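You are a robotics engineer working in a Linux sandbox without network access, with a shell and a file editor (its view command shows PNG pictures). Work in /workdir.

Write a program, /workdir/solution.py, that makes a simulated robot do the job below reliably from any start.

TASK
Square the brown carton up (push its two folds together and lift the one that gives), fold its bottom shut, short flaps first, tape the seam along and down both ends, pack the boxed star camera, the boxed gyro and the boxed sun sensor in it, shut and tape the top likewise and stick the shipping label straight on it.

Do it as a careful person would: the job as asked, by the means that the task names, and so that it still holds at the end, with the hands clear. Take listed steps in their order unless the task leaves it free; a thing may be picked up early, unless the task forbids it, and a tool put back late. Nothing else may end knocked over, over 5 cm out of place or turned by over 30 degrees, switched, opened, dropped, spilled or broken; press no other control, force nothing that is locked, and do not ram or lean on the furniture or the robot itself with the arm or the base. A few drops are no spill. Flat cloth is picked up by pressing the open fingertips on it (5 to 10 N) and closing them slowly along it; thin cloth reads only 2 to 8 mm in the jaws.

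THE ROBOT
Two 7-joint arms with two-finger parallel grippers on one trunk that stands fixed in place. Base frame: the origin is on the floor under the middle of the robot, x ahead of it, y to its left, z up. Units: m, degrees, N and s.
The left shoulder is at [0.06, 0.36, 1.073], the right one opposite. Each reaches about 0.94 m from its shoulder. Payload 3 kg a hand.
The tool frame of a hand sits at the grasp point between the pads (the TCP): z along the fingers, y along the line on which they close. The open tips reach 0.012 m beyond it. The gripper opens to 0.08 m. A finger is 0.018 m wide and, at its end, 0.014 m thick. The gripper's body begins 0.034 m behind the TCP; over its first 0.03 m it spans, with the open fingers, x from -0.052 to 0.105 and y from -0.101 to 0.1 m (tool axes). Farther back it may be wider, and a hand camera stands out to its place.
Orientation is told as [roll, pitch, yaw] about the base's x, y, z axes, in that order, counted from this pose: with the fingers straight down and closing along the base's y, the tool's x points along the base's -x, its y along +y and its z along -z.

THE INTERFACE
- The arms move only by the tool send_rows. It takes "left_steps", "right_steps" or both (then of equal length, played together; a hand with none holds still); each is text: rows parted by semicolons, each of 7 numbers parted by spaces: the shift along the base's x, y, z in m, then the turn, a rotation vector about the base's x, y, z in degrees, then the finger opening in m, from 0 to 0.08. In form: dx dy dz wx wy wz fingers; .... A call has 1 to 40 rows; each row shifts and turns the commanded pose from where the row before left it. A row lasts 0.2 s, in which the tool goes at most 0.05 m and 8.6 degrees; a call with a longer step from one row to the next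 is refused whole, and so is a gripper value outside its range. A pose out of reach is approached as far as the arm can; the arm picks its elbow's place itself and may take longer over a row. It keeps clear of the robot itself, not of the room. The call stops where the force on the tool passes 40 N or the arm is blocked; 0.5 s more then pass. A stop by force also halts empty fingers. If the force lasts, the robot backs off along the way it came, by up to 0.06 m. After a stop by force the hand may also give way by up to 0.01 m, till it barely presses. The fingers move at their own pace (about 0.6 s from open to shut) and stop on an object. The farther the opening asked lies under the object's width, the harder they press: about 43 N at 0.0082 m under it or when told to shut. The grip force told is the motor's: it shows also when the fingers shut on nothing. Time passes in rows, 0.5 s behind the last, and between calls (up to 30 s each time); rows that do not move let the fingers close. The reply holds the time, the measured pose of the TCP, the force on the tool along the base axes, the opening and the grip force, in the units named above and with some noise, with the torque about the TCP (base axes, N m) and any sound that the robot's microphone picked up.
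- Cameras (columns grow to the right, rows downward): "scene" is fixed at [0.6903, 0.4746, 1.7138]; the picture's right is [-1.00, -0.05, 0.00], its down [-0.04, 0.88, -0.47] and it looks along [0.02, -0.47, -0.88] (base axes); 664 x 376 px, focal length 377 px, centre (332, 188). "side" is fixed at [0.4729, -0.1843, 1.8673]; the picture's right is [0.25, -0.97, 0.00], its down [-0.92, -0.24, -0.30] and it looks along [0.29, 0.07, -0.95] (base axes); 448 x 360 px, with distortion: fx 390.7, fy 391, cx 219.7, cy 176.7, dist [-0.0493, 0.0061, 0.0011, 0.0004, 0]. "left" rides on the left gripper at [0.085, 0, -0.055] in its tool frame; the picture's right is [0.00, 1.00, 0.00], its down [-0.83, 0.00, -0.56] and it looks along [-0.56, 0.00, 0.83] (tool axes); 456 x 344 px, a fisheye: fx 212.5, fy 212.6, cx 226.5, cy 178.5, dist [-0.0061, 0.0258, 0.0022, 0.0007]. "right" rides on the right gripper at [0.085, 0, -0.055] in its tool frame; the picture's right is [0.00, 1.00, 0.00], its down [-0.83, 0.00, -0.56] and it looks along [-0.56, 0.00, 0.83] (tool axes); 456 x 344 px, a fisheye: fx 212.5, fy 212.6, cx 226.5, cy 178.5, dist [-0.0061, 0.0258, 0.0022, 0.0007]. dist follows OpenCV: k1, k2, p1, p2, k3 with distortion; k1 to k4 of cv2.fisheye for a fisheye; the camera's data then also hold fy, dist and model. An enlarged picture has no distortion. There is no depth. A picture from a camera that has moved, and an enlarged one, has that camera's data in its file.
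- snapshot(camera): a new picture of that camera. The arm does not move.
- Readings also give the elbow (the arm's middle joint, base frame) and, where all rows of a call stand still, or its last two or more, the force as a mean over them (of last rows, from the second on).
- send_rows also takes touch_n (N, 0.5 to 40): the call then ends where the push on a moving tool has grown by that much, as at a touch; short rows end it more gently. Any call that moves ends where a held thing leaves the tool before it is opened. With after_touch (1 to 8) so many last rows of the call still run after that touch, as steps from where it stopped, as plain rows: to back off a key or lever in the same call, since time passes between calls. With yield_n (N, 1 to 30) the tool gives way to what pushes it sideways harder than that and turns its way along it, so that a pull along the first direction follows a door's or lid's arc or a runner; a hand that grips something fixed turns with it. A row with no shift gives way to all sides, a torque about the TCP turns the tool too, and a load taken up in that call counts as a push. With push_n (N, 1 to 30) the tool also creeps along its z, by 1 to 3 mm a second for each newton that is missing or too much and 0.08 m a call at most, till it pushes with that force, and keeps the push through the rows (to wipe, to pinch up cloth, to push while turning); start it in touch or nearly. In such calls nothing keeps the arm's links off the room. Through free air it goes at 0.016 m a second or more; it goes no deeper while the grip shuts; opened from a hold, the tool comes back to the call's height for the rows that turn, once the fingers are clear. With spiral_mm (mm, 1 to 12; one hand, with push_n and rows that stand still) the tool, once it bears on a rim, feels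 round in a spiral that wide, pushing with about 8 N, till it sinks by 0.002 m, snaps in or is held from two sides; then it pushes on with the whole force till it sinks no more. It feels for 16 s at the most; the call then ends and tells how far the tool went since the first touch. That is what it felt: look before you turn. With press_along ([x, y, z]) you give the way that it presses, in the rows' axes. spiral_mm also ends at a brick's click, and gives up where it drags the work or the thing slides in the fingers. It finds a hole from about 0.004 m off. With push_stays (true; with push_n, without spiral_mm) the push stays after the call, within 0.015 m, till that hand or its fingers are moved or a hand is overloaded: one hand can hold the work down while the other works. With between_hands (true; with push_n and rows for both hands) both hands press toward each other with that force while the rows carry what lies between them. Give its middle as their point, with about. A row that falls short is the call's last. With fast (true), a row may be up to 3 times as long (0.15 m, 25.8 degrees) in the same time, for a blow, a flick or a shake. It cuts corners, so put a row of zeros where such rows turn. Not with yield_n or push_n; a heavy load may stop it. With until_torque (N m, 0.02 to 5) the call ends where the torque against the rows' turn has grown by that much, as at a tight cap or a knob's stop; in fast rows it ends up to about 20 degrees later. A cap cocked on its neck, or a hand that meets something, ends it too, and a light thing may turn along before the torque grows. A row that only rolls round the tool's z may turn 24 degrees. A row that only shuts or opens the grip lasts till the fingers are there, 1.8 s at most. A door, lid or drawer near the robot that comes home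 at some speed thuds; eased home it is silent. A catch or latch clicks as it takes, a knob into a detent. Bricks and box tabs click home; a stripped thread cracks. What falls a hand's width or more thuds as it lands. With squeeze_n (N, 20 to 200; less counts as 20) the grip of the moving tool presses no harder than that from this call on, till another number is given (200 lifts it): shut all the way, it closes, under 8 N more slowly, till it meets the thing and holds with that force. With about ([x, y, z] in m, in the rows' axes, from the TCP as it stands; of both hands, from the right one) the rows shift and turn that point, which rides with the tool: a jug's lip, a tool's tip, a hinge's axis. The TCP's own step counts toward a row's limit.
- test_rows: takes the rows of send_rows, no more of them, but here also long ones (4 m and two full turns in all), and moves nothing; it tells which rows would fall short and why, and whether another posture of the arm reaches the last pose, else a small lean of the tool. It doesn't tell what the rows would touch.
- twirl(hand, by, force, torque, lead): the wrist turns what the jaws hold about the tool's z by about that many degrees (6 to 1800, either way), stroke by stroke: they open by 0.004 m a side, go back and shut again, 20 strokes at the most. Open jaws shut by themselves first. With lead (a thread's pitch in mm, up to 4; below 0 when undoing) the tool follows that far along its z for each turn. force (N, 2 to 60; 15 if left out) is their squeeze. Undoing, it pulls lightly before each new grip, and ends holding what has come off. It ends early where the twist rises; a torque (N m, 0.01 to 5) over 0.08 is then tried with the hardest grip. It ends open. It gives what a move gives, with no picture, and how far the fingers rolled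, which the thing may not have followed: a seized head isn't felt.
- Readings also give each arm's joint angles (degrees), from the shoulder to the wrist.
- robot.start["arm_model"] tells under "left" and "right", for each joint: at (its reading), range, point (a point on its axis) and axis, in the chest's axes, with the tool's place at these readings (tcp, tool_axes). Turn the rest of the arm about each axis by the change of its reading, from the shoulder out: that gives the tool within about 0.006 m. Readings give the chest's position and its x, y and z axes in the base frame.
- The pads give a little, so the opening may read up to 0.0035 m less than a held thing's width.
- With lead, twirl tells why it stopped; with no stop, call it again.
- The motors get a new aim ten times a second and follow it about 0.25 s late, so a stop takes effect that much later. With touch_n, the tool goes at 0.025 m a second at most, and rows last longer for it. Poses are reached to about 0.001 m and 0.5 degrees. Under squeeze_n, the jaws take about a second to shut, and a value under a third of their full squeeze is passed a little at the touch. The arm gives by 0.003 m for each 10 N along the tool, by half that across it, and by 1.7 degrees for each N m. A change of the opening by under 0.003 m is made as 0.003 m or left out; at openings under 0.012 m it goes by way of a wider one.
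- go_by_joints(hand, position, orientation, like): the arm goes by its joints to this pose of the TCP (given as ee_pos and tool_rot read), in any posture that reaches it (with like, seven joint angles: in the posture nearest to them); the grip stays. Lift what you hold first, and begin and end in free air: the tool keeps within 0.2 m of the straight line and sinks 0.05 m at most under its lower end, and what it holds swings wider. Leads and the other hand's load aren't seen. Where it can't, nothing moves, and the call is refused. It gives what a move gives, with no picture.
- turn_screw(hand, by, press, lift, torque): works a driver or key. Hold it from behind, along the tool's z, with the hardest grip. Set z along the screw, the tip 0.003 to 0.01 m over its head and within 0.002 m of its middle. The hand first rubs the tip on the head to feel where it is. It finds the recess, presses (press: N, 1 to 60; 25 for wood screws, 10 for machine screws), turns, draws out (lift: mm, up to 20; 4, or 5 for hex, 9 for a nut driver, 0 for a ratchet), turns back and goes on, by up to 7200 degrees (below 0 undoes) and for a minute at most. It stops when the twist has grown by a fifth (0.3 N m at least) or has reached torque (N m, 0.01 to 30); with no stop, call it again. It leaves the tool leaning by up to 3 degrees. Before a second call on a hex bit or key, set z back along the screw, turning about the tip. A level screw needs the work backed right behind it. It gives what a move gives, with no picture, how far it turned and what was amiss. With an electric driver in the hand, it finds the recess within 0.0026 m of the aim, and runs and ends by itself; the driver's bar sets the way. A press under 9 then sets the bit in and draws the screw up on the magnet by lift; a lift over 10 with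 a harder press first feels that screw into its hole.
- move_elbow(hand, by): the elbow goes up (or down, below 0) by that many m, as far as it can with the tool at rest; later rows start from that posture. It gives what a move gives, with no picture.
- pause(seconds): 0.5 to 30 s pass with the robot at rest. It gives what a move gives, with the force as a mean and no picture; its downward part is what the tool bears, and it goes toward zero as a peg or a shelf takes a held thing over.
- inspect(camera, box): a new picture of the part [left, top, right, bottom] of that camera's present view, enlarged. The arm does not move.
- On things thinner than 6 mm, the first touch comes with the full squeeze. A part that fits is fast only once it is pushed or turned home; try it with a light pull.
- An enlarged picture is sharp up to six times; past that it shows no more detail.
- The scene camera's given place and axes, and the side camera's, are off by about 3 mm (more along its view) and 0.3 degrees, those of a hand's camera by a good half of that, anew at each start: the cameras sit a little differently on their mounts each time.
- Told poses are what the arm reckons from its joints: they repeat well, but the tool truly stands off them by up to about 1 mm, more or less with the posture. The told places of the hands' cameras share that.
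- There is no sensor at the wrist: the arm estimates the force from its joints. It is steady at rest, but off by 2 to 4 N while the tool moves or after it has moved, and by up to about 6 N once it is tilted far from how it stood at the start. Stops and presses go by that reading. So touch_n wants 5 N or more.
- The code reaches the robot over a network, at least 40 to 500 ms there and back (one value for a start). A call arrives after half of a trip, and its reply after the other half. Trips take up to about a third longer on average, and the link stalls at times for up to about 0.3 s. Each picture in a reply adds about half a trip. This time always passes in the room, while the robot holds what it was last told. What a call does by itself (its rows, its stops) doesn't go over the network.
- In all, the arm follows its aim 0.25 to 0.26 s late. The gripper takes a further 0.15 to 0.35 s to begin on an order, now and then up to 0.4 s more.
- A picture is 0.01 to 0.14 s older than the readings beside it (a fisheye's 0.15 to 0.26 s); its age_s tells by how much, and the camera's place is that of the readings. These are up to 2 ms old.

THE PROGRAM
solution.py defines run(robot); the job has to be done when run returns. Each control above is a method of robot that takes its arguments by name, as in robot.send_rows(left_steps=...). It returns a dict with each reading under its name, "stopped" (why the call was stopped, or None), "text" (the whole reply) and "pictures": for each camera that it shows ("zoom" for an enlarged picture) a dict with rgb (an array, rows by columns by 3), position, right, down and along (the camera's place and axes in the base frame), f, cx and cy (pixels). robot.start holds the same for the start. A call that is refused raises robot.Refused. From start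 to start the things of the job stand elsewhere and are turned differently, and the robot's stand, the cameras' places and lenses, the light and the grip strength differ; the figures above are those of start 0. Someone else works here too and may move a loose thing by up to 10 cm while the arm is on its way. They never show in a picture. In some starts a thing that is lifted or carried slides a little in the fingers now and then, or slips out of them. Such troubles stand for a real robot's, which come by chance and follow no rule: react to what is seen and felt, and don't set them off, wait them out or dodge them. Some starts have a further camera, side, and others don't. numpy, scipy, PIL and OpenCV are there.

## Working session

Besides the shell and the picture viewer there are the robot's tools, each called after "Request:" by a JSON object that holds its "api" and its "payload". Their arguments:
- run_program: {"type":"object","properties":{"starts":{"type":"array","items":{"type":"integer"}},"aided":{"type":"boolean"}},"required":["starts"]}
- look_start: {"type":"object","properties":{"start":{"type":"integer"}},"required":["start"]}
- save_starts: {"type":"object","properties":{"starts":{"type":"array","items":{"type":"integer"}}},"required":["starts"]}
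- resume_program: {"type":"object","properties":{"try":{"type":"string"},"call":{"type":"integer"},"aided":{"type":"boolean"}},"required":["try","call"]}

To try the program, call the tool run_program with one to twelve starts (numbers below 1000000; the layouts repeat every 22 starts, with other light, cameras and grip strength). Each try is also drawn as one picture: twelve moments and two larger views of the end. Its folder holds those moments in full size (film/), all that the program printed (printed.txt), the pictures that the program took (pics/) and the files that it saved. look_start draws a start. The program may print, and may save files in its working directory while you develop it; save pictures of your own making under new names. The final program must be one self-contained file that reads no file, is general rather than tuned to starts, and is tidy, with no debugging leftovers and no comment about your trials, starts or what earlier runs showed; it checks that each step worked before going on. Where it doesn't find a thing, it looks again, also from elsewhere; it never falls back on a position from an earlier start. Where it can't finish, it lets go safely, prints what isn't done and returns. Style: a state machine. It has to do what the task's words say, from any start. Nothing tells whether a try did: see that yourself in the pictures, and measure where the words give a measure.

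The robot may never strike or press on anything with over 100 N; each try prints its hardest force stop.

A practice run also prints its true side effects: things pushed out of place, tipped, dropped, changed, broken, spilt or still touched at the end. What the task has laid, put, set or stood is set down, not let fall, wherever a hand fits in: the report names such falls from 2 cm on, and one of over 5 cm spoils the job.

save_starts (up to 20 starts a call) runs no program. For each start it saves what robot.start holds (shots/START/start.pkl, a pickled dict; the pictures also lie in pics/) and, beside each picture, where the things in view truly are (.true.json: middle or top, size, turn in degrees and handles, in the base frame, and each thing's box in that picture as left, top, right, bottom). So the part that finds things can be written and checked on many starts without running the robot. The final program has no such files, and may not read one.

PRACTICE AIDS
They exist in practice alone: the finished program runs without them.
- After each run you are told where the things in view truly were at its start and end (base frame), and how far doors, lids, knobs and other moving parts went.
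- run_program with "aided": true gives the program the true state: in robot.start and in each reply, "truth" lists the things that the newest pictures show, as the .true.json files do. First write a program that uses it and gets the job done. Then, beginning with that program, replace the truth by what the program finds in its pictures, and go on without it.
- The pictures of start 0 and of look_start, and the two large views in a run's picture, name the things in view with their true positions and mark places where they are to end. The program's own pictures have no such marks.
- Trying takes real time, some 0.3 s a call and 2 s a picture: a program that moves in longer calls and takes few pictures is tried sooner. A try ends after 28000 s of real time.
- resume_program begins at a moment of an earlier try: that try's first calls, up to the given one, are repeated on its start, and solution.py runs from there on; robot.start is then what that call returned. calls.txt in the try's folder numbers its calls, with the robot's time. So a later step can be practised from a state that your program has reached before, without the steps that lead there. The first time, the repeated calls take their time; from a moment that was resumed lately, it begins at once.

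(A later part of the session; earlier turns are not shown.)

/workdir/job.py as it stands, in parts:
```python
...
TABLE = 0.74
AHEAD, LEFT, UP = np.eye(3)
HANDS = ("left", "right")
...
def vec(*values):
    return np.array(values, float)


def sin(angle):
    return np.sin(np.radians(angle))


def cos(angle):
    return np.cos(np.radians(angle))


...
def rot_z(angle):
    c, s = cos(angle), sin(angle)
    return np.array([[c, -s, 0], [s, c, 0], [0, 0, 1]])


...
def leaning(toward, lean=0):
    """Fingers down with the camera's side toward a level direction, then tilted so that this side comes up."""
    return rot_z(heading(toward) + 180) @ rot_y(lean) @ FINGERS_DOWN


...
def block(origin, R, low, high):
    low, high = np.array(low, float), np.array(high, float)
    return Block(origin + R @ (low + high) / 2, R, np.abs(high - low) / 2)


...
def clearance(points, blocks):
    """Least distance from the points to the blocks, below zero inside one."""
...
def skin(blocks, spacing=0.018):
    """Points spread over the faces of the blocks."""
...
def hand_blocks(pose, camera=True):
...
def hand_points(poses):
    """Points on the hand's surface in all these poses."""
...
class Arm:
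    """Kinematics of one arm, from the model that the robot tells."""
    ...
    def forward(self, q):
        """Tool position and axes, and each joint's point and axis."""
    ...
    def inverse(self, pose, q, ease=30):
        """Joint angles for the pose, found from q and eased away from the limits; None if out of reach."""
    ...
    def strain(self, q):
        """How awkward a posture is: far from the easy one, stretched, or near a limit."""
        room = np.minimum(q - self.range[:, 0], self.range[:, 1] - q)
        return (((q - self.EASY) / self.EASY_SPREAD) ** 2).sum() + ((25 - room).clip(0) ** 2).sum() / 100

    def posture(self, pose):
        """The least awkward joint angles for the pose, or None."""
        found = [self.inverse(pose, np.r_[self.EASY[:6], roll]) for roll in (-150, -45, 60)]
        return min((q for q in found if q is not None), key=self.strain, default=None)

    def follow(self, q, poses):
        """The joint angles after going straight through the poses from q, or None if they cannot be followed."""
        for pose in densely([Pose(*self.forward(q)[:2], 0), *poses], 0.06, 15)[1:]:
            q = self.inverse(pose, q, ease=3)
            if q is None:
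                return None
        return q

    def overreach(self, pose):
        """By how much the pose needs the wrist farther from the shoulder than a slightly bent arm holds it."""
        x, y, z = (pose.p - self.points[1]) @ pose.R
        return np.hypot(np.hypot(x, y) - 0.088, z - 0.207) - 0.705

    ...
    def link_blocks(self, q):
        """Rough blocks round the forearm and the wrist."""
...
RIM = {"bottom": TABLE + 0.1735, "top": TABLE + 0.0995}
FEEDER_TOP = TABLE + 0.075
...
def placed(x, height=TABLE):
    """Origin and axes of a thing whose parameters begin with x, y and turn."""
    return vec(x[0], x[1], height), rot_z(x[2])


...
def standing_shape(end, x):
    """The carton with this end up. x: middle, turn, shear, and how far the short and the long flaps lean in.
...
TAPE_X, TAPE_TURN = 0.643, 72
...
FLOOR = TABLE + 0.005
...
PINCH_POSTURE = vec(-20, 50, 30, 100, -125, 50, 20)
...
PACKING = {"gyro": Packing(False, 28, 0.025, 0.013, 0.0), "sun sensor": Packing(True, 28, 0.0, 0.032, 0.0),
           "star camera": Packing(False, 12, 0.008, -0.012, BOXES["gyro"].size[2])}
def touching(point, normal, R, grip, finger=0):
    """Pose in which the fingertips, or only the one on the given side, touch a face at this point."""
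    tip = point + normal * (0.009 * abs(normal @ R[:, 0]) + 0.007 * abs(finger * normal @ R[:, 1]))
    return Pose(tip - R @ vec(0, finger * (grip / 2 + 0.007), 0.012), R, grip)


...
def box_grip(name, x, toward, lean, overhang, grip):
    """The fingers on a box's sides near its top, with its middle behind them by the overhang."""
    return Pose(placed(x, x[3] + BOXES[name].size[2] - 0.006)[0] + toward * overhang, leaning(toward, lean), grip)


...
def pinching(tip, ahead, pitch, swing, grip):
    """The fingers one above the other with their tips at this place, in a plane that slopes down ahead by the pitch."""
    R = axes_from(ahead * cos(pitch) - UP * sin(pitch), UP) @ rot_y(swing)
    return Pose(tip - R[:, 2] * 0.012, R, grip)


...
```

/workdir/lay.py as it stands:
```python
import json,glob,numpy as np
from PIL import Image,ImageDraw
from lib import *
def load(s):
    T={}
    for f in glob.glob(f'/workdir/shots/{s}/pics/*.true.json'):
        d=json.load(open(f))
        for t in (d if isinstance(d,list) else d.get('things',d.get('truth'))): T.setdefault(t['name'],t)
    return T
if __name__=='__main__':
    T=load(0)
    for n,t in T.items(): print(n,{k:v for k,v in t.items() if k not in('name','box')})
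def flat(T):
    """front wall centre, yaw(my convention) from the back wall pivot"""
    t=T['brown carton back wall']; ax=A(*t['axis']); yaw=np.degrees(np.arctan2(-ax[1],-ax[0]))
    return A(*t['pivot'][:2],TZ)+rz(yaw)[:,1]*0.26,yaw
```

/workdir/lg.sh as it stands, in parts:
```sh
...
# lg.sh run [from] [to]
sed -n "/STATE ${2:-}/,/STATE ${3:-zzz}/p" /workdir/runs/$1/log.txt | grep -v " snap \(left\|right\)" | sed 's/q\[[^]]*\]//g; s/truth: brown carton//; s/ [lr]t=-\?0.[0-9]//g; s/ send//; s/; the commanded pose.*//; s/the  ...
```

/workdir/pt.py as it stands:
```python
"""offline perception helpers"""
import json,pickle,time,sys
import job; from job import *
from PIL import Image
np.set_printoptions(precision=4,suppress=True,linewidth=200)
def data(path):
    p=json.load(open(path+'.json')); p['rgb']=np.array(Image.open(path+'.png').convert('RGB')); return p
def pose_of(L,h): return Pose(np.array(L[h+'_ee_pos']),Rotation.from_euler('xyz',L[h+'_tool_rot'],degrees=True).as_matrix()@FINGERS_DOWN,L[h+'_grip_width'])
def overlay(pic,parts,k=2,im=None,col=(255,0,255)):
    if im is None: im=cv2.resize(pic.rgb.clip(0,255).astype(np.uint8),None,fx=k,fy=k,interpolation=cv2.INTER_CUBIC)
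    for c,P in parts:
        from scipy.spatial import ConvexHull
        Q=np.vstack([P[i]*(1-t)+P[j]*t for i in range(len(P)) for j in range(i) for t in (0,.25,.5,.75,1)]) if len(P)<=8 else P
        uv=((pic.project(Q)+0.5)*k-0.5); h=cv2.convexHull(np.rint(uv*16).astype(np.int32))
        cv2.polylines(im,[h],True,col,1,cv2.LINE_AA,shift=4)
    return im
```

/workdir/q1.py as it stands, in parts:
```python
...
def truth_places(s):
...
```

View /workdir/v/a.png

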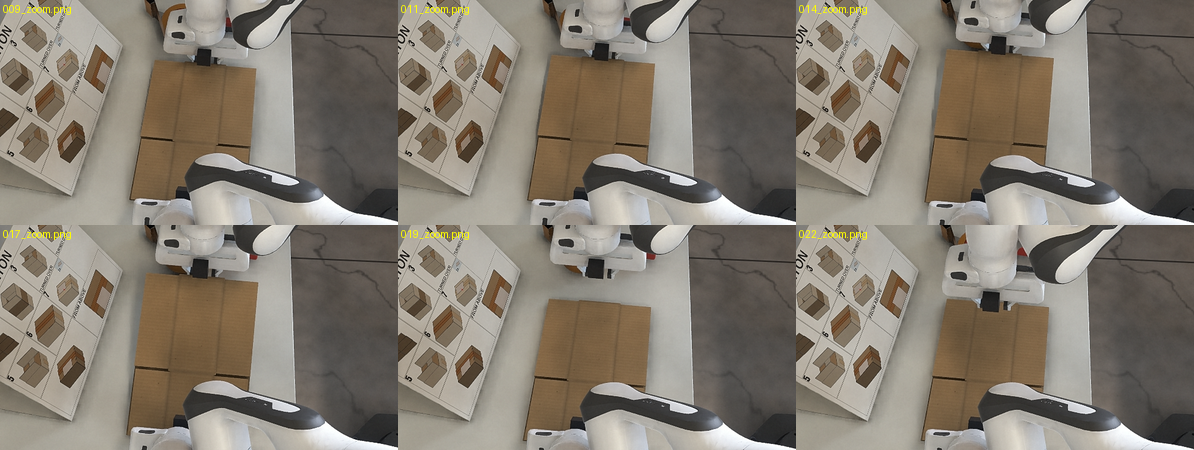

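```bash
cd /workdir && cat > t33.py <<'EOF'
from job import *
import pickle,sys
start=pickle.load(open('shots/0/start.pkl','rb'))
arms={h:Arm(start,h) for h in HANDS}
X=vec(TAPE_X,-0.03,72,0,90,90,90,90)
top,M=placed(X,RIM['top']+0.006)
ahead, across = -M[:, 1], M[:, 0]
carton=[block(*placed(X),(-0.079,-0.114,0),(0.079,0.114,0.1055))]
for shift,pitch,OFF,h in ((0.0,36,-0.03,0.015),(0.01,36,-0.03,0.015),(0.01,36,0.03,0.02),(0.01,40,-0.03,0.015),(0.015,36,-0.03,0.018),(0.0,38,-0.03,0.02)):
  middle = top + across * OFF - ahead*shift
  def laying(swing, pitch, grip=0.0, back=0.0):
    crease = middle+ahead*(0.019-np.sqrt(0.038**2-h*h))+UP*h
    return pinching(crease + (UP * sin(pitch) - ahead * cos(pitch)) * (0.024 + back), ahead, pitch, swing, grip)
  cands=[]
  for along,off,turn,lean,g in itertools.product((0.04,),(0,),range(-120,-50,15),(-40,-35,-30,-25),(0.03,)):
    R=leaning(rot_z(turn)@across,lean)
    P=[touching(middle+ahead*along+across*off+UP*up,UP,R,g) for up in (0,0.03)]
    pts=hand_points(P)
    far=pts[np.linalg.norm(pts-P[0].p,axis=1)>0.05]
    if clearance(far,carton)<0.008 or arms['right'].overreach(P[0])>-0.01: continue
    q=arms['right'].posture(P[0])
    if q is None or arms['right'].strain(q)>4: continue
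    cands.append(((turn,lean,round(clearance(far,carton)*1000)),P,pts))
  print('shift',shift,'pitch',pitch,'off',OFF,'h',h,len(cands))
  tab=[]
  for swing in (5,30,40,48):
    L=laying(swing,pitch); ql=arms['left'].inverse(L,PINCH_POSTURE,ease=0)
    if ql is None: print('no left',swing); continue
    B=hand_blocks(L)+hand_blocks(laying(swing,pitch,0.02,0.02))+arms['left'].link_blocks(ql)
    pl=hand_points([laying(swing,pitch,0.02)]); pl=pl[np.linalg.norm(pl-L.p,axis=1)>0.045]
    res=[clearance(pts,B) for k,P,pts in cands]; tab.append(res)
    o=np.argsort(res)[::-1][:3]
    print('  swing',swing,ql.round(),'carton',round(clearance(pl,carton)*1000),[(round(res[i]*1000),cands[i][0]) for i in o])
  w=np.min(tab,0); print('  all',[(round(w[i]*1000),cands[i][0]) for i in np.argsort(w)[::-1][:5]])
EOF
python3 t33.py
```

```text
shift 0.0 pitch 36 off -0.03 h 0.015 13
  swing 5 [  -6.   40.   49.  117. -127.   44.   29.] carton 0 [(50, (-105, -40, 16)), (46, (-90, -35, 25)), (43, (-105, -35, 19))]
  swing 30 [   7.   44.   47.  110. -108.   74.   22.] carton -5 [(39, (-90, -35, 25)), (35, (-105, -40, 16)), (33, (-90, -30, 29))]
  swing 40 [  13.   48.   46.  103. -103.   85.   20.] carton -8 [(35, (-90, -35, 25)), (30, (-90, -30, 29)), (25, (-90, -25, 34))]
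  swing 48 [  18.   52.   44.   97. -100.   94.   18.] carton -9 [(28, (-90, -35, 25)), (26, (-75, -25, 30)), (24, (-90, -30, 29))]
  all [(28, (-90, -35, 25)), (24, (-90, -30, 29)), (24, (-75, -25, 30)), (20, (-90, -25, 34)), (17, (-60, -25, 24))]
shift 0.01 pitch 36 off -0.03 h 0.015 12
  swing 5 [  -6.   39.   49.  119. -127.   44.   30.] carton 7 [(47, (-90, -35, 17)), (43, (-105, -35, 13)), (40, (-90, -30, 23))]
  swing 30 [   7.   43.   47.  112. -108.   74.   23.] carton -5 [(39, (-90, -35, 17)), (33, (-90, -30, 23)), (31, (-105, -35, 13))]
  swing 40 [  13.   47.   46.  105. -103.   86.   21.] carton -4 [(35, (-90, -35, 17)), (29, (-90, -30, 23)), (29, (-75, -30, 20))]
  swing 48 [  18.   51.   44.   99. -100.   95.   19.] carton -9 [(30, (-75, -30, 20)), (28, (-90, -35, 17)), (25, (-75, -25, 27))]
  all [(29, (-75, -30, 20)), (28, (-90, -35, 17)), (24, (-90, -30, 23)), (24, (-75, -25, 27)), (19, (-90, -25, 29))]
shift 0.01 pitch 36 off 0.03 h 0.02 5
  swing 5 [ -13.   35.   48.  121. -131.   39.   33.] carton 6 [(35, (-105, -30, 20)), (31, (-90, -25, 29)), (29, (-105, -25, 27))]
  swing 30 [  -0.   38.   46.  117. -110.   68.   24.] carton -5 [(26, (-105, -30, 20)), (26, (-90, -25, 29)), (20, (-105, -25, 27))]
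  swing 40 [   6.   42.   45.  112. -104.   80.   22.] carton -9 [(23, (-90, -25, 29)), (11, (-105, -30, 20)), (7, (-105, -25, 27))]
  swing 48 [  10.   46.   44.  106. -101.   90.   20.] carton -13 [(17, (-90, -25, 29)), (2, (-105, -30, 20)), (-1, (-105, -25, 27))]
  all [(17, (-90, -25, 29)), (2, (-105, -30, 20)), (-1, (-105, -25, 27)), (-14, (-120, -30, 12)), (-17, (-120, -25, 20))]
shift 0.01 pitch 40 off -0.03 h 0.015 12
  swing 5 [  -7.   39.   49.  117. -121.   42.   24.] carton 10 [(40, (-90, -35, 17)), (38, (-105, -35, 13)), (33, (-90, -30, 23))]
  swing 30 [   6.   43.   48.  110. -104.   72.   18.] carton -4 [(34, (-90, -35, 17)), (29, (-105, -35, 13)), (28, (-90, -30, 23))]
  swing 40 [  12.   47.   46.  104. -100.   84.   17.] carton -2 [(31, (-90, -35, 17)), (26, (-90, -30, 23)), (25, (-75, -30, 20))]
  swing 48 [ 17.  51.  44.  98. -97.  93.  15.] carton -6 [(27, (-75, -30, 20)), (24, (-90, -35, 17)), (21, (-75, -25, 27))]
  all [(24, (-75, -30, 20)), (24, (-90, -35, 17)), (20, (-90, -30, 23)), (20, (-75, -25, 27)), (16, (-90, -25, 29))]
shift 0.015 pitch 36 off -0.03 h 0.018 12
  swing 5 [  -7.   38.   49.  119. -127.   44.   31.] carton 11 [(45, (-90, -35, 14)), (42, (-105, -35, 12)), (38, (-90, -30, 21))]
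  swing 30 [   6.   43.   48.  112. -107.   74.   23.] carton -3 [(38, (-90, -35, 14)), (32, (-90, -30, 21)), (31, (-105, -35, 12))]
  swing 40 [  12.   47.   46.  106. -102.   86.   21.] carton -1 [(35, (-90, -35, 14)), (29, (-90, -30, 21)), (29, (-75, -30, 18))]
  swing 48 [ 17.  50.  45. 100. -99.  95.  20.] carton -5 [(30, (-75, -30, 18)), (27, (-90, -35, 14)), (23, (-75, -25, 24))]
  all [(28, (-75, -30, 18)), (27, (-90, -35, 14)), (23, (-75, -25, 24)), (23, (-90, -30, 21)), (18, (-90, -25, 28))]
shift 0.0 pitch 38 off -0.03 h 0.02 13
  swing 5 [  -7.   40.   49.  116. -123.   42.   25.] carton 5 [(45, (-105, -40, 16)), (41, (-120, -40, 11)), (39, (-90, -35, 25))]
  swing 30 [   7.   44.   47.  109. -106.   73.   19.] carton -5 [(37, (-105, -40, 16)), (35, (-90, -35, 25)), (31, (-105, -35, 19))]
  swing 40 [  13.   48.   46.  103. -101.   85.   17.] carton -6 [(32, (-90, -35, 25)), (25, (-90, -30, 29)), (21, (-105, -40, 16))]
  swing 48 [ 18.  52.  44.  96. -99.  94.  16.] carton -9 [(26, (-90, -35, 25)), (22, (-90, -30, 29)), (18, (-75, -25, 30))]
  all [(26, (-90, -35, 25)), (22, (-90, -30, 29)), (18, (-75, -25, 30)), (16, (-90, -25, 34)), (10, (-60, -25, 24))]
```

```bash
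cd /workdir && cat > t34.py <<'EOF'
from job import *
import pickle,sys
from q1 import truth_places
start=pickle.load(open('shots/0/start.pkl','rb'))
arm=Arm(start,'left'); print(arm.range.T)
for s in (0,1,4,7,8,10,13,17,18,19,20,21):
    P=truth_places(s)
    label,M=placed(P['feeder'],FEEDER_TOP); ahead=M[:,0]; crease=label-ahead*0.019
    print(s,P['feeder'].round(2))
    for swing in (0,15,25,35,48):
        def at(back, up, grip, pitch=36): return pinching(crease - ahead * back + UP * up, ahead, pitch, swing, grip)
        q=arm.inverse(at(0.075,0.03,0.03),PINCH_POSTURE,ease=0)
        q2=None if q is None else arm.follow(q,[at(0.018,0.003,0.03)])
        pts=hand_points([at(0.018,0.003,0.03)])
        print('    ',swing,None if q is None else q.round(),None if q2 is None else q2.round(),round(arm.overreach(at(0.018,0.003,0.03)),3),'table',round(pts[:,2].min()-TABLE,3),'x of low',pts[pts[:,2].argmin()].round(2))
EOF
python3 t34.py | cut -c1-170 | head -75
```

```text
[[-164.  -99. -164.    6. -164.  -33. -209.]
 [ 164.   99.  164.  174.  164.  179.  119.]]
0 [ 0.84  0.33 24.  ]
     0 [ -25.   43.   37.  109. -122.   44.   36.] [ -14.   48.   22.   96. -119.   35.   36.] -0.144 table 0.023 x of low [0.73 0.25 0.76]
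     15 [ -19.   45.   37.  105. -108.   60.   28.] [  -7.   50.   21.   92. -103.   51.   26.] -0.124 table 0.018 x of low [0.74 0.24 0.76]
     25 [ -13.   48.   36.  100. -101.   71.   25.] [ -2.  53.  20.  87. -95.  61.  21.] -0.101 table 0.014 x of low [0.75 0.24 0.75]
     35 [ -8.  52.  35.  92. -95.  82.  22.] [  3.  58.  18.  78. -88.  72.  17.] -0.071 table 0.01 x of low [0.76 0.24 0.75]
     48 [ -0.  60.  32.  78. -90.  96.  17.] [ 10.  68.  15.  61. -81.  87.  10.] -0.025 table 0.003 x of low [0.77 0.24 0.74]
1 [ 0.78  0.42 -2.  ]
     0 [ -65.   48.   54.  118. -164.   20.   32.] [ -67.   70.   60.  107. -152.   24.    2.] -0.206 table 0.023 x of low [0.65 0.4  0.76]
     15 [ -39.   32.   33.  122. -151.   30.   43.] [ -32.   41.   28.  109. -148.   29.   39.] -0.206 table 0.018 x of low [0.65 0.39 0.76]
     25 [ -33.   31.   30.  124. -138.   40.   37.] [ -21.   39.   19.  111. -135.   37.   36.] -0.207 table 0.014 x of low [0.66 0.38 0.75]
     35 [ -28.   32.   30.  124. -127.   52.   32.] [ -15.   39.   17.  111. -124.   47.   31.] -0.202 table 0.01 x of low [0.66 0.38 0.75]
     48 [ -22.   35.   29.  121. -116.   67.   28.] [  -9.   43.   16.  108. -112.   61.   26.] -0.184 table 0.003 x of low [0.67 0.37 0.74]
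4 [0.69 0.42 5.  ]
     0 [ -76.   39.   62.  139. -164.   33.   41.] [ -79.   64.   64.  129. -159.   38.   14.] -0.289 table 0.023 x of low [0.56 0.38 0.76]
     15 [ -38.   19.   34.  140. -146.   39.   53.] [ -28.   29.   24.  128. -146.   37.   51.] -0.293 table 0.018 x of low [0.56 0.37 0.76]
     25 [ -33.   20.   33.  141. -131.   48.   45.] [ -21.   29.   21.  129. -131.   46.   44.] -0.292 table 0.014 x of low [0.57 0.37 0.75]
     35 [ -28.   22.   33.  139. -119.   58.   39.] [ -16.   31.   20.  127. -119.   55.   38.] -0.282 table 0.01 x of low [0.58 0.36 0.75]
     48 [ -22.   28.   33.  135. -107.   73.   35.] [  -9.   35.   19.  123. -106.   68.   34.] -0.255 table 0.003 x of low [0.59 0.36 0.74]
7 [  0.85   0.46 -20.  ]
     0 [ -58.   66.   49.   82. -164.  -14.   10.] [ -41.   68.   26.   73. -114.  -21.  -27.] -0.135 table 0.023 x of low [0.71 0.49 0.76]
     15 [ -59.   57.   48.   97. -164.    9.   16.] [ -59.   74.   55.   87. -145.   13.  -16.] -0.139 table 0.018 x of low [0.71 0.47 0.76]
     25 [ -47.   45.   36.  103. -164.   20.   32.] [ -52.   63.   47.   92. -153.   24.    6.] -0.136 table 0.014 x of low [0.72 0.47 0.75]
     35 [ -37.   40.   27.  107. -154.   31.   32.] [ -27.   49.   20.   94. -149.   28.   29.] -0.137 table 0.01 x of low [0.72 0.46 0.75]
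     48 [ -30.   40.   24.  110. -141.   46.   27.] [ -15.   48.   11.   96. -135.   41.   27.] -0.139 table 0.003 x of low [0.73 0.45 0.74]
8 [  0.85   0.46 -22.  ]
     0 [ -56.   67.   48.   79. -164.  -16.    9.] [ -36.   68.   22.   68. -115.  -25.  -22.] -0.131 table 0.023 x of low [0.72 0.48 0.76]
     15 [ -59.   58.   49.   95. -164.    7.   14.] [ -58.   74.   55.   86. -143.   11.  -19.] -0.136 table 0.018 x of low [0.72 0.47 0.76]
     25 [ -50.   48.   40.  102. -164.   19.   27.] [ -53.   66.   50.   91. -153.   23.    1.] -0.133 table 0.014 x of low [0.72 0.46 0.75]
     35 [ -37.   41.   28.  106. -156.   29.   32.] [ -28.   50.   23.   93. -151.   27.   28.] -0.133 table 0.01 x of low [0.72 0.46 0.75]
     48 [ -29.   40.   24.  110. -143.   45.   27.] [ -15.   48.   11.   95. -137.   40.   28.] -0.136 table 0.003 x of low [0.73 0.45 0.74]
10 [  0.92   0.43 -22.  ]
     0 [ -37.   74.   39.   51. -164.  -27.   19.] None -0.068 table 0.023 x of low [0.79 0.46 0.76]
     15 [ -40.   61.   36.   75. -160.   -1.   21.] [ -32.   72.   30.   61. -124.   -3.  -14.] -0.072 table 0.018 x of low [0.79 0.45 0.76]
     25 [ -36.   54.   30.   84. -154.   13.   22.] [ -29.   66.   29.   68. -141.   10.    7.] -0.07 table 0.014 x of low [0.79 0.44 0.75]
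     35 [ -31.   51.   27.   90. -146.   26.   20.] [ -19.   60.   16.   73. -137.   20.   17.] -0.071 table 0.01 x of low [0.79 0.43 0.75]
     48 [ -26.   49.   25.   94. -137.   42.   17.] [ -11.   59.   10.   76. -127.   35.   16.] -0.072 table 0.003 x of low [0.8  0.43 0.74]
13 [  0.83   0.41 -17.  ]
     0 [ -60.   61.   52.   96. -164.   -1.   14.] [ -56.   74.   52.   87. -131.    1.  -26.] -0.158 table 0.023 x of low [0.7  0.43 0.76]
     15 [ -52.   47.   44.  106. -164.   17.   30.] [ -55.   67.   53.   96. -151.   21.    0.] -0.157 table 0.018 x of low [0.7  0.41 0.76]
     25 [ -38.   39.   31.  111. -156.   27.   35.] [ -33.   49.   30.   98. -151.   26.   28.] -0.157 table 0.014 x of low [0.7  0.41 0.75]
     35 [ -32.   37.   28.  114. -145.   38.   31.] [ -19.   45.   17.  100. -140.   34.   30.] -0.159 table 0.01 x of low [0.71 0.4  0.75]
     48 [ -25.   38.   26.  115. -133.   53.   26.] [ -11.   46.   13.  101. -127.   48.   25.] -0.155 table 0.003 x of low [0.71 0.39 0.74]
17 [  0.91   0.2  -12.  ]
     0 [ -25.   56.   38.   88. -142.   13.   20.] [ -15.   67.   30.   68. -127.    6.    7.] -0.077 table 0.023 x of low [0.77 0.2  0.76]
     15 [ -20.   52.   36.   94. -131.   31.   17.] [  -6.   60.   22.   75. -121.   23.   13.] -0.077 table 0.018 x of low [0.77 0.19 0.76]
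     25 [ -16.   51.   35.   95. -124.   44.   15.] [  -2.   59.   20.   77. -115.   35.   11.] -0.074 table 0.014 x of low [0.78 0.19 0.75]
     35 [ -11.   52.   34.   94. -119.   56.   13.] [   3.   60.   19.   75. -109.   47.    9.] -0.065 table 0.01 x of low [0.78 0.18 0.75]
     48 [  -4.   56.   32.   88. -113.   71.   11.] [   9.   65.   16.   67. -102.   61.    6.] -0.042 table 0.003 x of low [0.79 0.17 0.74]
18 [  0.92   0.41 -10.  ]
     0 [ -40.   61.   38.   78. -157.   -3.   24.] [ -28.   70.   23.   62. -114.  -10.  -10.] -0.082 table 0.023 x of low [0.78 0.41 0.76]
     15 [ -34.   52.   31.   90. -144.   16.   22.] [ -25.   63.   24.   72. -133.   11.   13.] -0.081 table 0.018 x of low [0.78 0.4  0.76]
     25 [ -30.   49.   29.   94. -136.   28.   19.] [ -17.   58.   17.   76. -127.   22.   16.] -0.082 table 0.014 x of low [0.79 0.39 0.75]
     35 [ -26.   48.   28.   96. -129.   41.   17.] [ -12.   57.   14.   78. -120.   33.   14.] -0.08 table 0.01 x of low [0.79 0.38 0.75]
     48 [ -20.   50.   27.   95. -121.   57.   14.] [  -6.   59.   12.   76. -112.   49.   11.] -0.069 table 0.003 x of low [0.8  0.38 0.74]
19 [  0.83   0.33 -32.  ]
     0 [ -52.   66.   51.   85. -164.  -15.    7.] [ -35.   67.   30.   78. -115.  -21.  -31.] -0.152 table 0.023 x of low [0.71 0.38 0.76]
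     15 [ -56.   59.   53.  101. -164.    8.   10.] [ -55.   76.   59.   92. -145.   14.  -22.] -0.157 table 0.018 x of low [0.7  0.37 0.76]
     25 [ -50.   51.   48.  107. -164.   22.   20.] [ -52.   69.   56.   98. -155.   26.   -4.] -0.154 table 0.014 x of low [0.71 0.36 0.75]
     35 [ -32.   39.   31.  111. -159.   31.   33.] [ -25.   49.   28.   99. -154.   30.   28.] -0.154 table 0.01 x of low [0.71 0.35 0.75]
     48 [ -24.   38.   27.  115. -146.   46.   29.] [  -9.   45.   14.  101. -140.   42.   29.] -0.158 table 0.003 x of low [0.71 0.35 0.74]
20 [0.67 0.45 9.  ]
     0 [ -81.   36.   64.  143. -164.   34.   43.] [ -83.   62.   64.  133. -160.   40.   17.] -0.304 table 0.023 x of low [0.54 0.4  0.76]
     15 [ -39.   17.   33.  143. -145.   39.   55.] [ -29.   27.   23.  132. -145.   38.   53.] -0.309 table 0.018 x of low [0.55 0.39 0.76]
     25 [ -34.   18.   32.  143. -130.   48.   46.] [ -22.   27.   20.  132. -130.   47.   45.] -0.307 table 0.014 x of low [0.55 0.39 0.75]
     35 [ -29.   21.   32.  142. -118.   59.   41.] [ -17.   29.   19.  130. -118.   56.   40.] -0.296 table 0.01 x of low [0.56 0.39 0.75]
     48 [ -23.   26.   32.  137. -105.   73.   37.] [ -11.   33.   18.  125. -105.   69.   35.] -0.268 table 0.003 x of low [0.57 0.38 0.74]
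21 [  0.71   0.43 -16.  ]
     0 [ -87.   62.   63.  123. -164.    8.    2.] [ -84.   81.   64.  117. -144.   15.  -31.] -0.272 table 0.023 x of low [0.57 0.44 0.76]
     15 [ -87.   57.   66.  133. -164.   29.    8.] [ -84.   77.   67.  125. -159.   36.  -12.] -0.268 table 0.018 x of low [0.58 0.43 0.76]
     25 [ -65.   32.   51.  136. -164.   37.   37.] [ -65.   49.   54.  126. -160.   41.   21.] -0.266 table 0.014 x of low [0.58 0.42 0.75]
     35 [ -36.   22.   28.  137. -153.   43.   45.] [ -24.   31.   19.  126. -149.   42.   44.] -0.271 table 0.01 x of low [0.58 0.41 0.75]
     48 [ -29.   24.   27.  138. -137.   57.   38.] [ -15.   32.   15.  126. -134.   55.   38.] -0.27 table 0.003 x of low [0.59 0.41 0.74]
```

```bash
cd /workdir && cat > t35.py <<'EOF'
from job import *
import pickle,sys
start=pickle.load(open('shots/0/start.pkl','rb'))
arms={h:Arm(start,h) for h in HANDS}
X=vec(TAPE_X,-0.03,72,0,90,90,90,90)
top,M=placed(X,RIM['top']+0.006)
ahead, across = -M[:, 1], M[:, 0]
carton=[block(*placed(X),(-0.079,-0.114,0),(0.079,0.114,0.1055))]
cs=skin(carton,0.003)
swing=32
for shift,OFF in ((0,-0.03),(0.01,-0.03),(0.02,-0.03),(0.01,0.03),(0.02,0.03)):
 for h in (0.012,0.018,0.024):
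  row=[]
  for pitch in (36,42,48,54):
    middle = top + across * OFF - ahead*shift
    def laying(swing, pitch, grip=0.0, back=0.0):
      crease = middle+ahead*(0.019-np.sqrt(0.038**2-h*h))+UP*h
      return pinching(crease + (UP * sin(pitch) - ahead * cos(pitch)) * (0.024 + back), ahead, pitch, swing, grip)
    P=[touching(middle+ahead*0.04+UP*up,UP,leaning(ahead,-35),0.03) for up in (0,0.03)]
    L=laying(swing,pitch,0.02)
    B=hand_blocks(L)
    row.append(f"{pitch}: body {clearance(cs,B[:4])*1000:3.0f} fing {clearance(cs,B[4:8])*1000:3.0f} hands {clearance(skin([b for p in P for b in hand_blocks(p)],0.006),B)*1000:3.0f} rc {clearance(cs,hand_blocks(P[0])[8:])*1000:3.0f} |")
  print(shift,OFF,h,*row)
EOF
python3 t35.py
```

```text
0 -0.03 0.012 36: body -15 fing   3 hands  41 rc  25 | 42: body  -9 fing   6 hands  31 rc  25 | 48: body  -4 fing   9 hands  21 rc  25 | 54: body   3 fing  13 hands  11 rc  25 |
0 -0.03 0.018 36: body -14 fing   9 hands  41 rc  25 | 42: body  -8 fing  12 hands  32 rc  25 | 48: body  -2 fing  15 hands  22 rc  25 | 54: body   6 fing  18 hands  12 rc  25 |
0 -0.03 0.024 36: body -14 fing  15 hands  41 rc  25 | 42: body  -7 fing  18 hands  32 rc  25 | 48: body  -0 fing  21 hands  22 rc  25 | 54: body   9 fing  24 hands  12 rc  25 |
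0.01 -0.03 0.012 36: body  -9 fing   3 hands  41 rc  17 | 42: body  -4 fing   6 hands  31 rc  17 | 48: body   2 fing   9 hands  21 rc  17 | 54: body   9 fing  13 hands  11 rc  17 |
0.01 -0.03 0.018 36: body  -8 fing   9 hands  41 rc  17 | 42: body  -3 fing  12 hands  32 rc  17 | 48: body   4 fing  15 hands  22 rc  17 | 54: body  12 fing  18 hands  12 rc  17 |
0.01 -0.03 0.024 36: body  -7 fing  15 hands  41 rc  17 | 42: body  -2 fing  18 hands  32 rc  17 | 48: body   6 fing  21 hands  22 rc  17 | 54: body  15 fing  24 hands  12 rc  17 |
0.02 -0.03 0.012 36: body  -3 fing   3 hands  41 rc  11 | 42: body   2 fing   6 hands  31 rc  11 | 48: body   8 fing   9 hands  21 rc  11 | 54: body  15 fing  13 hands  11 rc  11 |
0.02 -0.03 0.018 36: body  -2 fing   9 hands  41 rc  11 | 42: body   3 fing  12 hands  32 rc  11 | 48: body  11 fing  15 hands  22 rc  11 | 54: body  18 fing  18 hands  12 rc  11 |
0.02 -0.03 0.024 36: body  -2 fing  15 hands  41 rc  11 | 42: body   4 fing  18 hands  32 rc  11 | 48: body  12 fing  21 hands  22 rc  11 | 54: body  21 fing  24 hands  12 rc  11 |
0.01 0.03 0.012 36: body  -9 fing   3 hands  41 rc  17 | 42: body  -4 fing   6 hands  31 rc  17 | 48: body   2 fing   9 hands  21 rc  17 | 54: body   9 fing  12 hands  11 rc  17 |
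0.01 0.03 0.018 36: body  -8 fing   9 hands  41 rc  17 | 42: body  -3 fing  12 hands  32 rc  17 | 48: body   4 fing  15 hands  22 rc  17 | 54: body  12 fing  18 hands  12 rc  17 |
0.01 0.03 0.024 36: body  -7 fing  15 hands  41 rc  17 | 42: body  -2 fing  18 hands  32 rc  17 | 48: body   6 fing  21 hands  22 rc  17 | 54: body  15 fing  24 hands  12 rc  17 |
0.02 0.03 0.012 36: body  -3 fing   3 hands  41 rc  11 | 42: body   2 fing   6 hands  31 rc  11 | 48: body   8 fing   9 hands  21 rc  11 | 54: body  15 fing  13 hands  11 rc  11 |
0.02 0.03 0.018 36: body  -2 fing   9 hands  41 rc  11 | 42: body   3 fing  12 hands  32 rc  11 | 48: body  11 fing  15 hands  22 rc  11 | 54: body  18 fing  18 hands  12 rc  11 |
0.02 0.03 0.024 36: body  -2 fing  15 hands  41 rc  11 | 42: body   4 fing  18 hands  32 rc  11 | 48: body  12 fing  21 hands  22 rc  11 | 54: body  21 fing  24 hands  12 rc  11 |
```

```bash
cd /workdir && sed -n '/STATE pack call 222/,/STATE pack call 251/p' runs/048_start0/log.txt | grep -v "snap" | sed 's/truth: brown carton//; s/ [lr]t=-\?0.[0-9]//g; s/ send//; s/; the commanded pose.*//; s/  */ /g' | cut -c1-230 | head -42
```

```text
STATE pack call 222 t=433 wall=908
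 [223 437s] travel:1174 | R [ 0.5503 -0.4198 1.0995] F[ 0 0 -1] g0.0796 q[ -9 -10 2 126 1 64 -8]
 [224 440s] travel:1174 | L [0.7008 0.4777 0.8561] F[0 1 2] g0.08 q[ -1 52 -12 70 4 86 -13]
 find sun sensor: [ 0.7001 0.4779 89.2969 0.74 ] fits [(0.97, 0.91)] truth: sun sensor [0.701, 0.48, 0.756] y-90.0 t0
 [226 442s] take:1244 | L [0.6997 0.4783 0.8108] F[-1 1 1] g0.08 q[ -1 56 -12 70 5 83 -13]
 [0.668, -0.053, 0.792] y178.0 t90 sun sensor [0.701, 0.48, 0.756] y-90.0 t0 bt=-33.4 bb=90.1 ft=-34.0
 [227 443s] take:1245 | L [0.7001 0.4784 0.7667] F[0 1 1] g0.08 q[ -2 60 -11 68 5 80 -12]
 [0.668, -0.053, 0.792] y178.0 t90 sun sensor [0.701, 0.48, 0.756] y-90.0 t0 bt=-33.4 bb=90.1 ft=-34.0
 [228 445s] take:1246 | L [0.7001 0.4783 0.7665] F[0 1 0] g0.0695 q[ -2 60 -11 68 5 80 -12]
 [0.668, -0.053, 0.792] y178.0 t90 sun sensor [0.701, 0.478, 0.756] y-90.0 t0 bt=-33.4 bb=90.1 ft=-34.0
 [230 447s] take:1253 | L [0.7 0.478 0.7916] F[-1 -2 -3] g0.0695 q[ -2 58 -11 69 5 82 -13]
 [0.668, -0.053, 0.792] y178.0 t90 sun sensor [0.7, 0.478, 0.781] y-90.0 t0 bt=-33.4 bb=90.1 ft=-34.0
 [231 451s] travel:1174 | L [0.6709 0.0583 0.9754] F[-2 0 0] g0.0695 q[ 29 38 6 77 -28 82 -51]
 slip sun sensor [ 0.0025 -0.0015 0.625 ] truth: sun sensor [0.671, 0.058, 0.965] y178.0 t0
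 [233 453s] pack:1664 | L [0.6719 0.0555 0.8691] F[-2 0 1] g0.0695 q[ 30 46 3 80 -27 71 -48]
 [0.668, -0.053, 0.792] y178.0 t90 sun sensor [0.672, 0.055, 0.858] y178.0 t1 bt=-33.4 rt=-1.4 bb=90.1 ft=-34.0 lw=87.5 fb=90.2 lb=91.1
 [234 455s] set_down:1270 | L [0.6724 0.055 0.7827] F[0 0 2] g0.0695 q[ 30 54 2 77 -29 65 -45]
 [0.668, -0.053, 0.792] y178.0 t90 sun sensor [0.672, 0.054, 0.772] y178.0 t0 bb=90.1 fb=90.2 lb=91.1 rb=89.9 lw=87.5 bt=-34.7 rt=-1.4
 [235 456s] set_down:1271 | L [0.6773 0.051 0.782 ] F[-4 1 1] g0.0695 q[ 30 55 2 77 -29 64 -44]
 TEXT the left forearm leant on something, up to 47 N / stopped in row 1 (left hand): the arm was blocked (forearm on something outside)
 [0.668, -0.053, 0.792] y178.0 t90 sun sensor [0.677, 0.05, 0.772] y178.0 t2 bb=90.1 fb=90.2 lb=91.1 rb=89.9 lw=87.5 bt=-34.1
pack: stopped in row 1 (left hand): the arm was blocked (forearm on something outside)
STATE recover call 235 t=456 wall=952
 [236 458s] free_hands:1789 | R [ 0.5496 -0.4199 1.0997] F[ 0 -1 0] g0.0796 q[ -9 -10 2 126 1 64 -8]
 TEXT the left forearm leant on something, up to 9 N
 [237 460s] free_hands:1789 | L [0.6773 0.0512 0.8056] F[ 0 2 -3] g0.0695 q[ 30 52 3 78 -28 66 -45] | R [ 0.5495 -0.4199 1.1444] F[1 2 0] g0.0796 q[ -9 -12 1 121 1 71 -8]
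 TEXT the left forearm leant on something, up to 6 N
 [238 463s] free_hands:1789 | L [0.6774 0.0511 1.0688] F[-2 1 -1] g0.0695 q[ 30 36 4 68 -25 91 -55] | R [ 0.5497 -0.4199 1.1443] F[ 2 2 -1] g0.0796 q[ -9 -12 1 121 1 71 -8]
 [239 464s] travel:1174 | R [ 0.5496 -0.4198 1.1444] F[ 2 2 -1] g0.0796 q[ -9 -12 1 121 1 71 -8]
 [240 468s] travel:1174 | L [0.7009 0.4781 0.8046] F[-2 0 1] g0.0695 q[ -2 57 -10 69 4 83 -12]
 slip sun sensor [0. 0. 0.] truth: sun sensor [0.701, 0.478, 0.795] y-90.0 t0
 [242 469s] set_down:1270 | L [0.6999 0.4782 0.78 ] F[-2 0 0] g0.0695 q[ -2 59 -10 68 4 81 -12]
 [0.668, -0.053, 0.792] y178.0 t90 bt=-33.9 bb=90.0
 [243 471s] set_down:1271 | L [0.6991 0.4783 0.7666] F[0 0 0] g0.0695 q[ -2 60 -10 68 4 80 -12]
 TEXT stopped in row 1 (left hand): the force on the tool changed by as much as was asked
 [0.668, -0.053, 0.792] y178.0 t90 bt=-33.9 bb=90.0
 [244 473s] set_down:1274 | L [0.6999 0.4782 0.7667] F[0 0 1] g0.0796 q[ -2 60 -10 68 4 80 -12]
 [0.668, -0.053, 0.792] y178.0 t90 bt=-33.9 bb=90.0
 [245 474s] put_on_table:1286 | L [0.6998 0.4776 0.8559] F[-1 -1 2] g0.0796 q[ -2 51 -10 70 3 86 -12]
 [246 478s] look_from:1178 | L [0.5849 0.2391 1.1401] F[-2 2 2] g0.0796 q[ 7 -7 3 118 9 65 -62] | R [ 0.5838 -0.1882 1.1389] F[ 0 3 -1] g0.0796 q[ 7 -5 9 116 9 64 -56]
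 find top: [ 0.6686 0.0253 86.1875 3.125 2.25 3.5625 -32.1875 -34.8125] fits [(0.95, 0.84)] [0.668, -0.053, 0.792] y178.0 t90 brown carton inside [0.671, 0.024, 0.748] y178.0 tNone ft=-34.0 bt=-33.9 rt=1.0 fb=90.2 bb=90.0 rb=89.9 
 [249 482s] look_from:1178 | L [0.6698 0.2696 1.0988] F[-2 0 2] g0.0796 q[ 6 11 2 100 0 69 9] | R [ 0.6698 -0.2201 1.1004] F[0 2 0] g0.0796 q[ 7 13 6 98 -1 70 14]
```

```bash
cd /workdir && cat > t36.py <<'EOF'
from job import *
import pickle,sys
np.set_printoptions(precision=3,suppress=True)
start=pickle.load(open('shots/0/start.pkl','rb'))
arm=Arm(start,'left')
p,R,pts,ax=arm.forward(vec(30,55,2,77,-29,64,-44)); print(p); print(pts); print(ax)
arm=Arm(start,'right')
EOF
python3 t36.py; grep -n "forearm" runs/048_start*/log.txt | cut -c1-150 | head -30; grep -B3 "forearm leant on something, up to 4[0-9]" runs/048_start0/log.txt | grep "set_down" | cut -c1-150; sed -n '/STATE pack call 196/,/STATE push/p' runs/048_start0/log.txt | grep "set_down" | cut -c1-150
```

```text
[0.68  0.059 0.78 ]
[[0.06  0.36  1.073]
 [0.06  0.36  1.073]
 [0.284 0.231 1.255]
 [0.324 0.204 1.187]
 [0.612 0.023 0.992]
 [0.612 0.023 0.992]
 [0.676 0.013 0.869]]
[[ 0.     0.    -1.   ]
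 [ 0.5    0.866  0.   ]
 [-0.709  0.41  -0.574]
 [ 0.517  0.856 -0.029]
 [-0.626  0.401  0.669]
 [ 0.735  0.589  0.335]
 [-0.041 -0.455  0.89 ]]
runs/048_start0/log.txt:441: TEXT the left forearm leant on something, up to 47 N / stopped in row 1 (left hand): the arm was blocked (forearm on some
runs/048_start0/log.txt:443:pack: stopped in row 1 (left hand): the arm was blocked (forearm on something outside); the commanded pose is now the meas
runs/048_start0/log.txt:446: TEXT the left forearm leant on something, up to 9 N
runs/048_start0/log.txt:448: TEXT the left forearm leant on something, up to 6 N
runs/048_start0/log.txt:494: TEXT the left forearm leant on something, up to 46 N / stopped in row 1 (left hand): the arm was blocked (forearm on some
runs/048_start0/log.txt:496:pack: stopped in row 1 (left hand): the arm was blocked (forearm on something outside); the commanded pose is now the meas
runs/048_start0/log.txt:499: TEXT the left forearm leant on something, up to 9 N
runs/048_start0/log.txt:501: TEXT the left forearm leant on something, up to 6 N
runs/048_start0/log.txt:547: TEXT the left forearm leant on something, up to 45 N / stopped in row 1 (left hand): the arm was blocked (forearm on some
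runs/048_start0/log.txt:549:pack: stopped in row 1 (left hand): the arm was blocked (forearm on something outside); the commanded pose is now the meas
runs/048_start0/log.txt:552: TEXT the left forearm leant on something, up to 8 N
runs/048_start0/log.txt:554: TEXT the left forearm leant on something, up to 6 N
runs/048_start0/log.txt:600: TEXT the left forearm leant on something, up to 45 N / stopped in row 1 (left hand): the arm was blocked (forearm on some
runs/048_start0/log.txt:602:pack: stopped in row 1 (left hand): the arm was blocked (forearm on something outside); the commanded pose is now the meas
runs/048_start0/log.txt:605: TEXT the left forearm leant on something, up to 6 N
runs/048_start0/log.txt:607: TEXT the left forearm leant on something, up to 6 N
runs/048_start0/log.txt:704: TEXT the left forearm leant on something, up to 8 N / stopped in row 1 (left hand): the force on the tool changed by as m
runs/048_start2/log.txt:493: TEXT the left forearm leant on something, up to 23 N / stopped in row 1 (left hand): the force on the tool changed by as 
runs/048_start2/log.txt:496: TEXT the left forearm leant on something, up to 6 N
runs/048_start2/log.txt:530: TEXT the left forearm leant on something, up to 6 N
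runs/048_start2/log.txt:533: TEXT the left forearm leant on something, up to 6 N
runs/048_start2/log.txt:537: TEXT the left forearm leant on something, up to 5 N
runs/048_start2/log.txt:545: TEXT the left forearm leant on something, up to 8 N
runs/048_start2/log.txt:548: TEXT the left forearm leant on something, up to 45 N / stopped in row 1 (left hand): the arm was blocked (forearm on some
runs/048_start2/log.txt:550:pack: stopped in row 1 (left hand): the arm was blocked (forearm on something outside); the commanded pose is now the meas
runs/048_start2/log.txt:553: TEXT the left forearm leant on something, up to 8 N
runs/048_start2/log.txt:555: TEXT the left forearm leant on something, up to 7 N
runs/048_start2/log.txt:564: TEXT the left forearm leant on something, up to 6 N / stopped in row 1 (left hand): the force on the tool changed by as m
runs/048_start2/log.txt:601: TEXT the left forearm leant on something, up to 41 N / stopped in row 1 (left hand): the force on the tool changed by as 
runs/048_start2/log.txt:652: TEXT the left forearm leant on something, up to 46 N / stopped in row 1 (left hand): the arm was blocked (forearm on some
 [234 455s] set_down:1270 send | L [0.6724 0.055 0.7827] F[0 0 2] g0.0695 q[ 30 54 2 77 -29 65 -45]
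 [235 456s] set_down:1271 send | L [0.6773 0.051 0.782 ] F[-4 1 1] g0.0695 q[ 30 55 2 77 -29 64 -44]
 [263 504s] set_down:1270 send | L [0.6717 0.0557 0.7826] F[-2 0 1] g0.0695 q[ 25 55 10 78 -36 67 -42]
 [264 505s] set_down:1271 send | L [0.6758 0.0511 0.7783] F[-3 2 0] g0.0695 q[ 25 56 10 77 -36 66 -42]
 [292 552s] set_down:1270 send | L [0.6726 0.0574 0.7833] F[-2 -2 2] g0.0695 q[ 21 55 15 78 -40 68 -42]
 [293 554s] set_down:1271 send | L [0.6766 0.0526 0.7766] F[-2 -2 -1] g0.0695 q[ 22 56 15 77 -40 67 -40]
 [321 600s] set_down:1270 send | L [0.6709 0.059 0.7812] F[-1 1 2] g0.0695 q[ 19 56 19 77 -43 70 -39]
 [322 602s] set_down:1271 send | L [0.6763 0.0536 0.7759] F[-2 0 0] g0.0695 q[ 19 57 18 76 -43 69 -38]
 [208 405s] set_down:1270 send | L [0.6681 0.0382 0.7925] F[-2 1 0] g0.0519 q[ 26 56 11 74 -35 71 -41]
 [209 407s] set_down:1271 send | L [0.6685 0.0384 0.7782] F[-2 0 2] g0.0519 q[ 26 57 11 74 -35 70 -40]
 [210 409s] set_down:1274 send | L [0.6684 0.0384 0.7782] F[-3 0 1] g0.0699 q[ 26 57 11 74 -35 70 -40]
```

```bash
cd /workdir && cat > t36.py <<'EOF'
from job import *
import pickle,sys
np.set_printoptions(precision=3,suppress=True,linewidth=200)
start=pickle.load(open('shots/0/start.pkl','rb'))
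arms={h:Arm(start,h) for h in HANDS}
X=vec(0.671,0.025,88,0,0,0,-34,-34)
parts=standing_shape('top',X)
def sheet(P): 
    return np.array([P[0]*(1-a)*(1-b)+P[1]*a*(1-b)+P[2]*(1-a)*b+P[3]*a*b for a in np.linspace(0,1,40) for b in np.linspace(0,1,10)])
flaps=[sheet(p[1]) for p in parts[1:]]
def housing(arm,q,tcp=None):
    p,R,pts,ax=arm.forward(q); off=0 if tcp is None else tcp-p
    out=[]
    for F in flaps:
        d=F-(pts[5]+off); t=d@-ax[5]; r=np.linalg.norm(d-np.outer(t,-ax[5]),axis=1)
        out.append(np.hypot((r-0.045).clip(0),(t-0.11).clip(0)).min())
    return np.array(out)*1000
a=arms['left']
for q,p in (([30,55,2,77,-29,64,-44],[0.6773,0.051,0.782]),([25,56,10,77,-36,66,-42],[0.6758,0.0511,0.7783]),([22,56,15,77,-40,67,-40],[0.6766,0.0526,0.7766]),([19,57,18,76,-43,69,-38],[0.6763,0.0536,0.7759]),([26,57,11,74,-35,70,-40],[0.6685,0.0384,0.7782])):
    print(housing(a,vec(*q),vec(*p)))
rim,M=placed(X,RIM['top'])
for name in ('gyro','sun sensor'):
  way=PACKING[name]
  x = vec(*(rim + M[:, 0] * (way.across - way.overhang))[:2], 0, FLOOR + way.floor)
  pose=box_grip(name, x, M[:, 0], way.lean, way.overhang, 0.0)
  for h in HANDS:
    a=arms[h]; q=a.posture(pose); print(name,h,q.round(),housing(a,q))
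    for d in (-60,-40,-20,20,40,60,80):
        s=q+vec(-0.6*d,0,d,0,-0.8*d,0,0); q2=a.inverse(pose,s,ease=0)
        if q2 is not None: print('    ',q2.round(),housing(a,q2),round(a.strain(q2),1),a.forward(q2)[2][3])
EOF
python3 t36.py
```

```text
[  5.123 100.303  94.85   31.021]
[ 6.126 90.766 92.294 35.851]
[ 6.66  87.019 88.584 42.216]
[ 5.421 85.841 89.312 39.871]
[ 8.615 90.226 99.    26.826]
gyro left [ 31.  57.   4.  73. -29.  68. -43.] [  5.916  95.507 100.208  20.943]
     [ 62.  67. -43.  74.  18.  66. -66.] [  1.707 137.934 100.218   0.   ] 2.7 [0.255 0.107 1.139]
     [ 54.  61. -29.  74.   2.  64. -58.] [  0.952 122.637 100.072   0.   ] 1.9 [0.277 0.133 1.162]
     [ 43.  58. -13.  74. -14.  65. -50.] [  2.349 107.632 100.22    8.258] 1.3 [0.301 0.164 1.174]
     [ 19.  60.  21.  72. -44.  74. -38.] [ 10.611  86.448 100.201  31.761] 1.3 [0.344 0.229 1.167]
     [ 10.  65.  37.  71. -58.  80. -33.] [ 14.601  80.27  100.217  39.998] 1.9 [0.361 0.258 1.149]
     [  2.  71.  52.  70. -71.  88. -30.] [ 17.16   76.558 100.101  45.559] 2.8 [0.373 0.282 1.125]
     [ -2.  78.  62.  69. -82.  94. -29.] [ 18.109  75.063 100.173  47.6  ] 3.8 [0.379 0.296 1.103]
gyro right [27. 51.  4. 90. 42. 31. 86.] [  6.353 160.618 100.292   0.   ]
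     [ 62.  62. -42.  86.  84.  54.  74.] [  3.577 152.932 100.328   0.   ] 3.6 [ 0.254 -0.116  1.17 ]
     [ 51.  55. -27.  87.  71.  45.  76.] [  4.008 155.552 100.212   0.   ] 2.6 [ 0.277 -0.147  1.192]
     [ 39.  52. -11.  88.  57.  37.  80.] [  4.953 159.921 100.2     0.   ] 1.8 [ 0.3   -0.182  1.204]
     [17. 52. 17. 91. 26. 27. 95.] [  7.101 158.475 100.177   0.   ] 1.3 [ 0.338 -0.251  1.204]
     [  8.  55.  26.  92.  11.  25. 105.] [  6.786 152.993 101.592   0.   ] 2.6 [ 0.352 -0.281  1.195]
     [  2.  58.  33.  92.  -3.  24. 113.] [  5.32  145.814 107.558   0.   ] 5.3 [ 0.362 -0.305  1.183]
     [ -2.  60.  37.  92. -12.  25. 119.] [  4.011 140.045 113.975   0.   ] 7.9 [ 0.368 -0.32   1.174]
sun sensor left [ 29.  56.   4.  76. -30.  66. -43.] [ 0.    88.646 84.223 27.847]
     [ 62.  66. -42.  77.  17.  63. -66.] [  0.    133.97   84.234   0.   ] 2.5 [0.257 0.109 1.145]
     [ 53.  60. -28.  78.   1.  61. -58.] [  0.    118.049  84.066   1.299] 1.8 [0.279 0.137 1.167]
     [ 41.  57. -13.  77. -15.  62. -50.] [  0.    101.99   84.234  14.545] 1.2 [0.303 0.17  1.179]
     [ 18.  59.  21.  75. -45.  71. -37.] [ 3.251 78.754 84.216 39.443] 1.2 [0.346 0.239 1.172]
     [  8.  64.  37.  74. -59.  78. -33.] [ 7.169 72.275 84.231 48.308] 1.8 [0.363 0.27  1.154]
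     [  0.  70.  51.  73. -72.  86. -30.] [ 9.735 68.434 84.131 54.306] 2.7 [0.375 0.296 1.13 ]
     [ -4.  77.  61.  73. -81.  92. -29.] [10.662 66.875 84.193 56.489] 3.6 [0.381 0.311 1.107]
sun sensor right [30. 54.  3. 86. 42. 31. 88.] [  0.    157.846  84.3     0.   ]
     [ 63.  64. -43.  83.  85.  55.  76.] [  0.    152.081  84.356   0.   ] 3.8 [ 0.253 -0.11   1.155]
     [ 53.  58. -27.  83.  72.  46.  78.] [  0.    154.346  84.22    0.   ] 2.7 [ 0.277 -0.139  1.177]
     [ 41.  55. -12.  85.  58.  38.  82.] [  0.    158.33   84.218   0.   ] 2.0 [ 0.3   -0.172  1.19 ]
     [19. 55. 16. 88. 26. 27. 97.] [  0.    153.327  84.192   0.   ] 1.5 [ 0.339 -0.239  1.191]
     [ 11.  57.  25.  89.  10.  25. 106.] [  0.    145.324  85.881   0.   ] 3.0 [ 0.354 -0.268  1.182]
     [  5.  60.  32.  89.  -4.  25. 114.] [  0.    135.752  92.034   0.   ] 5.9 [ 0.364 -0.291  1.171]
     [  2.  62.  36.  89. -11.  25. 119.] [  0.    129.675  97.157   0.   ] 8.1 [ 0.369 -0.303  1.164]
```

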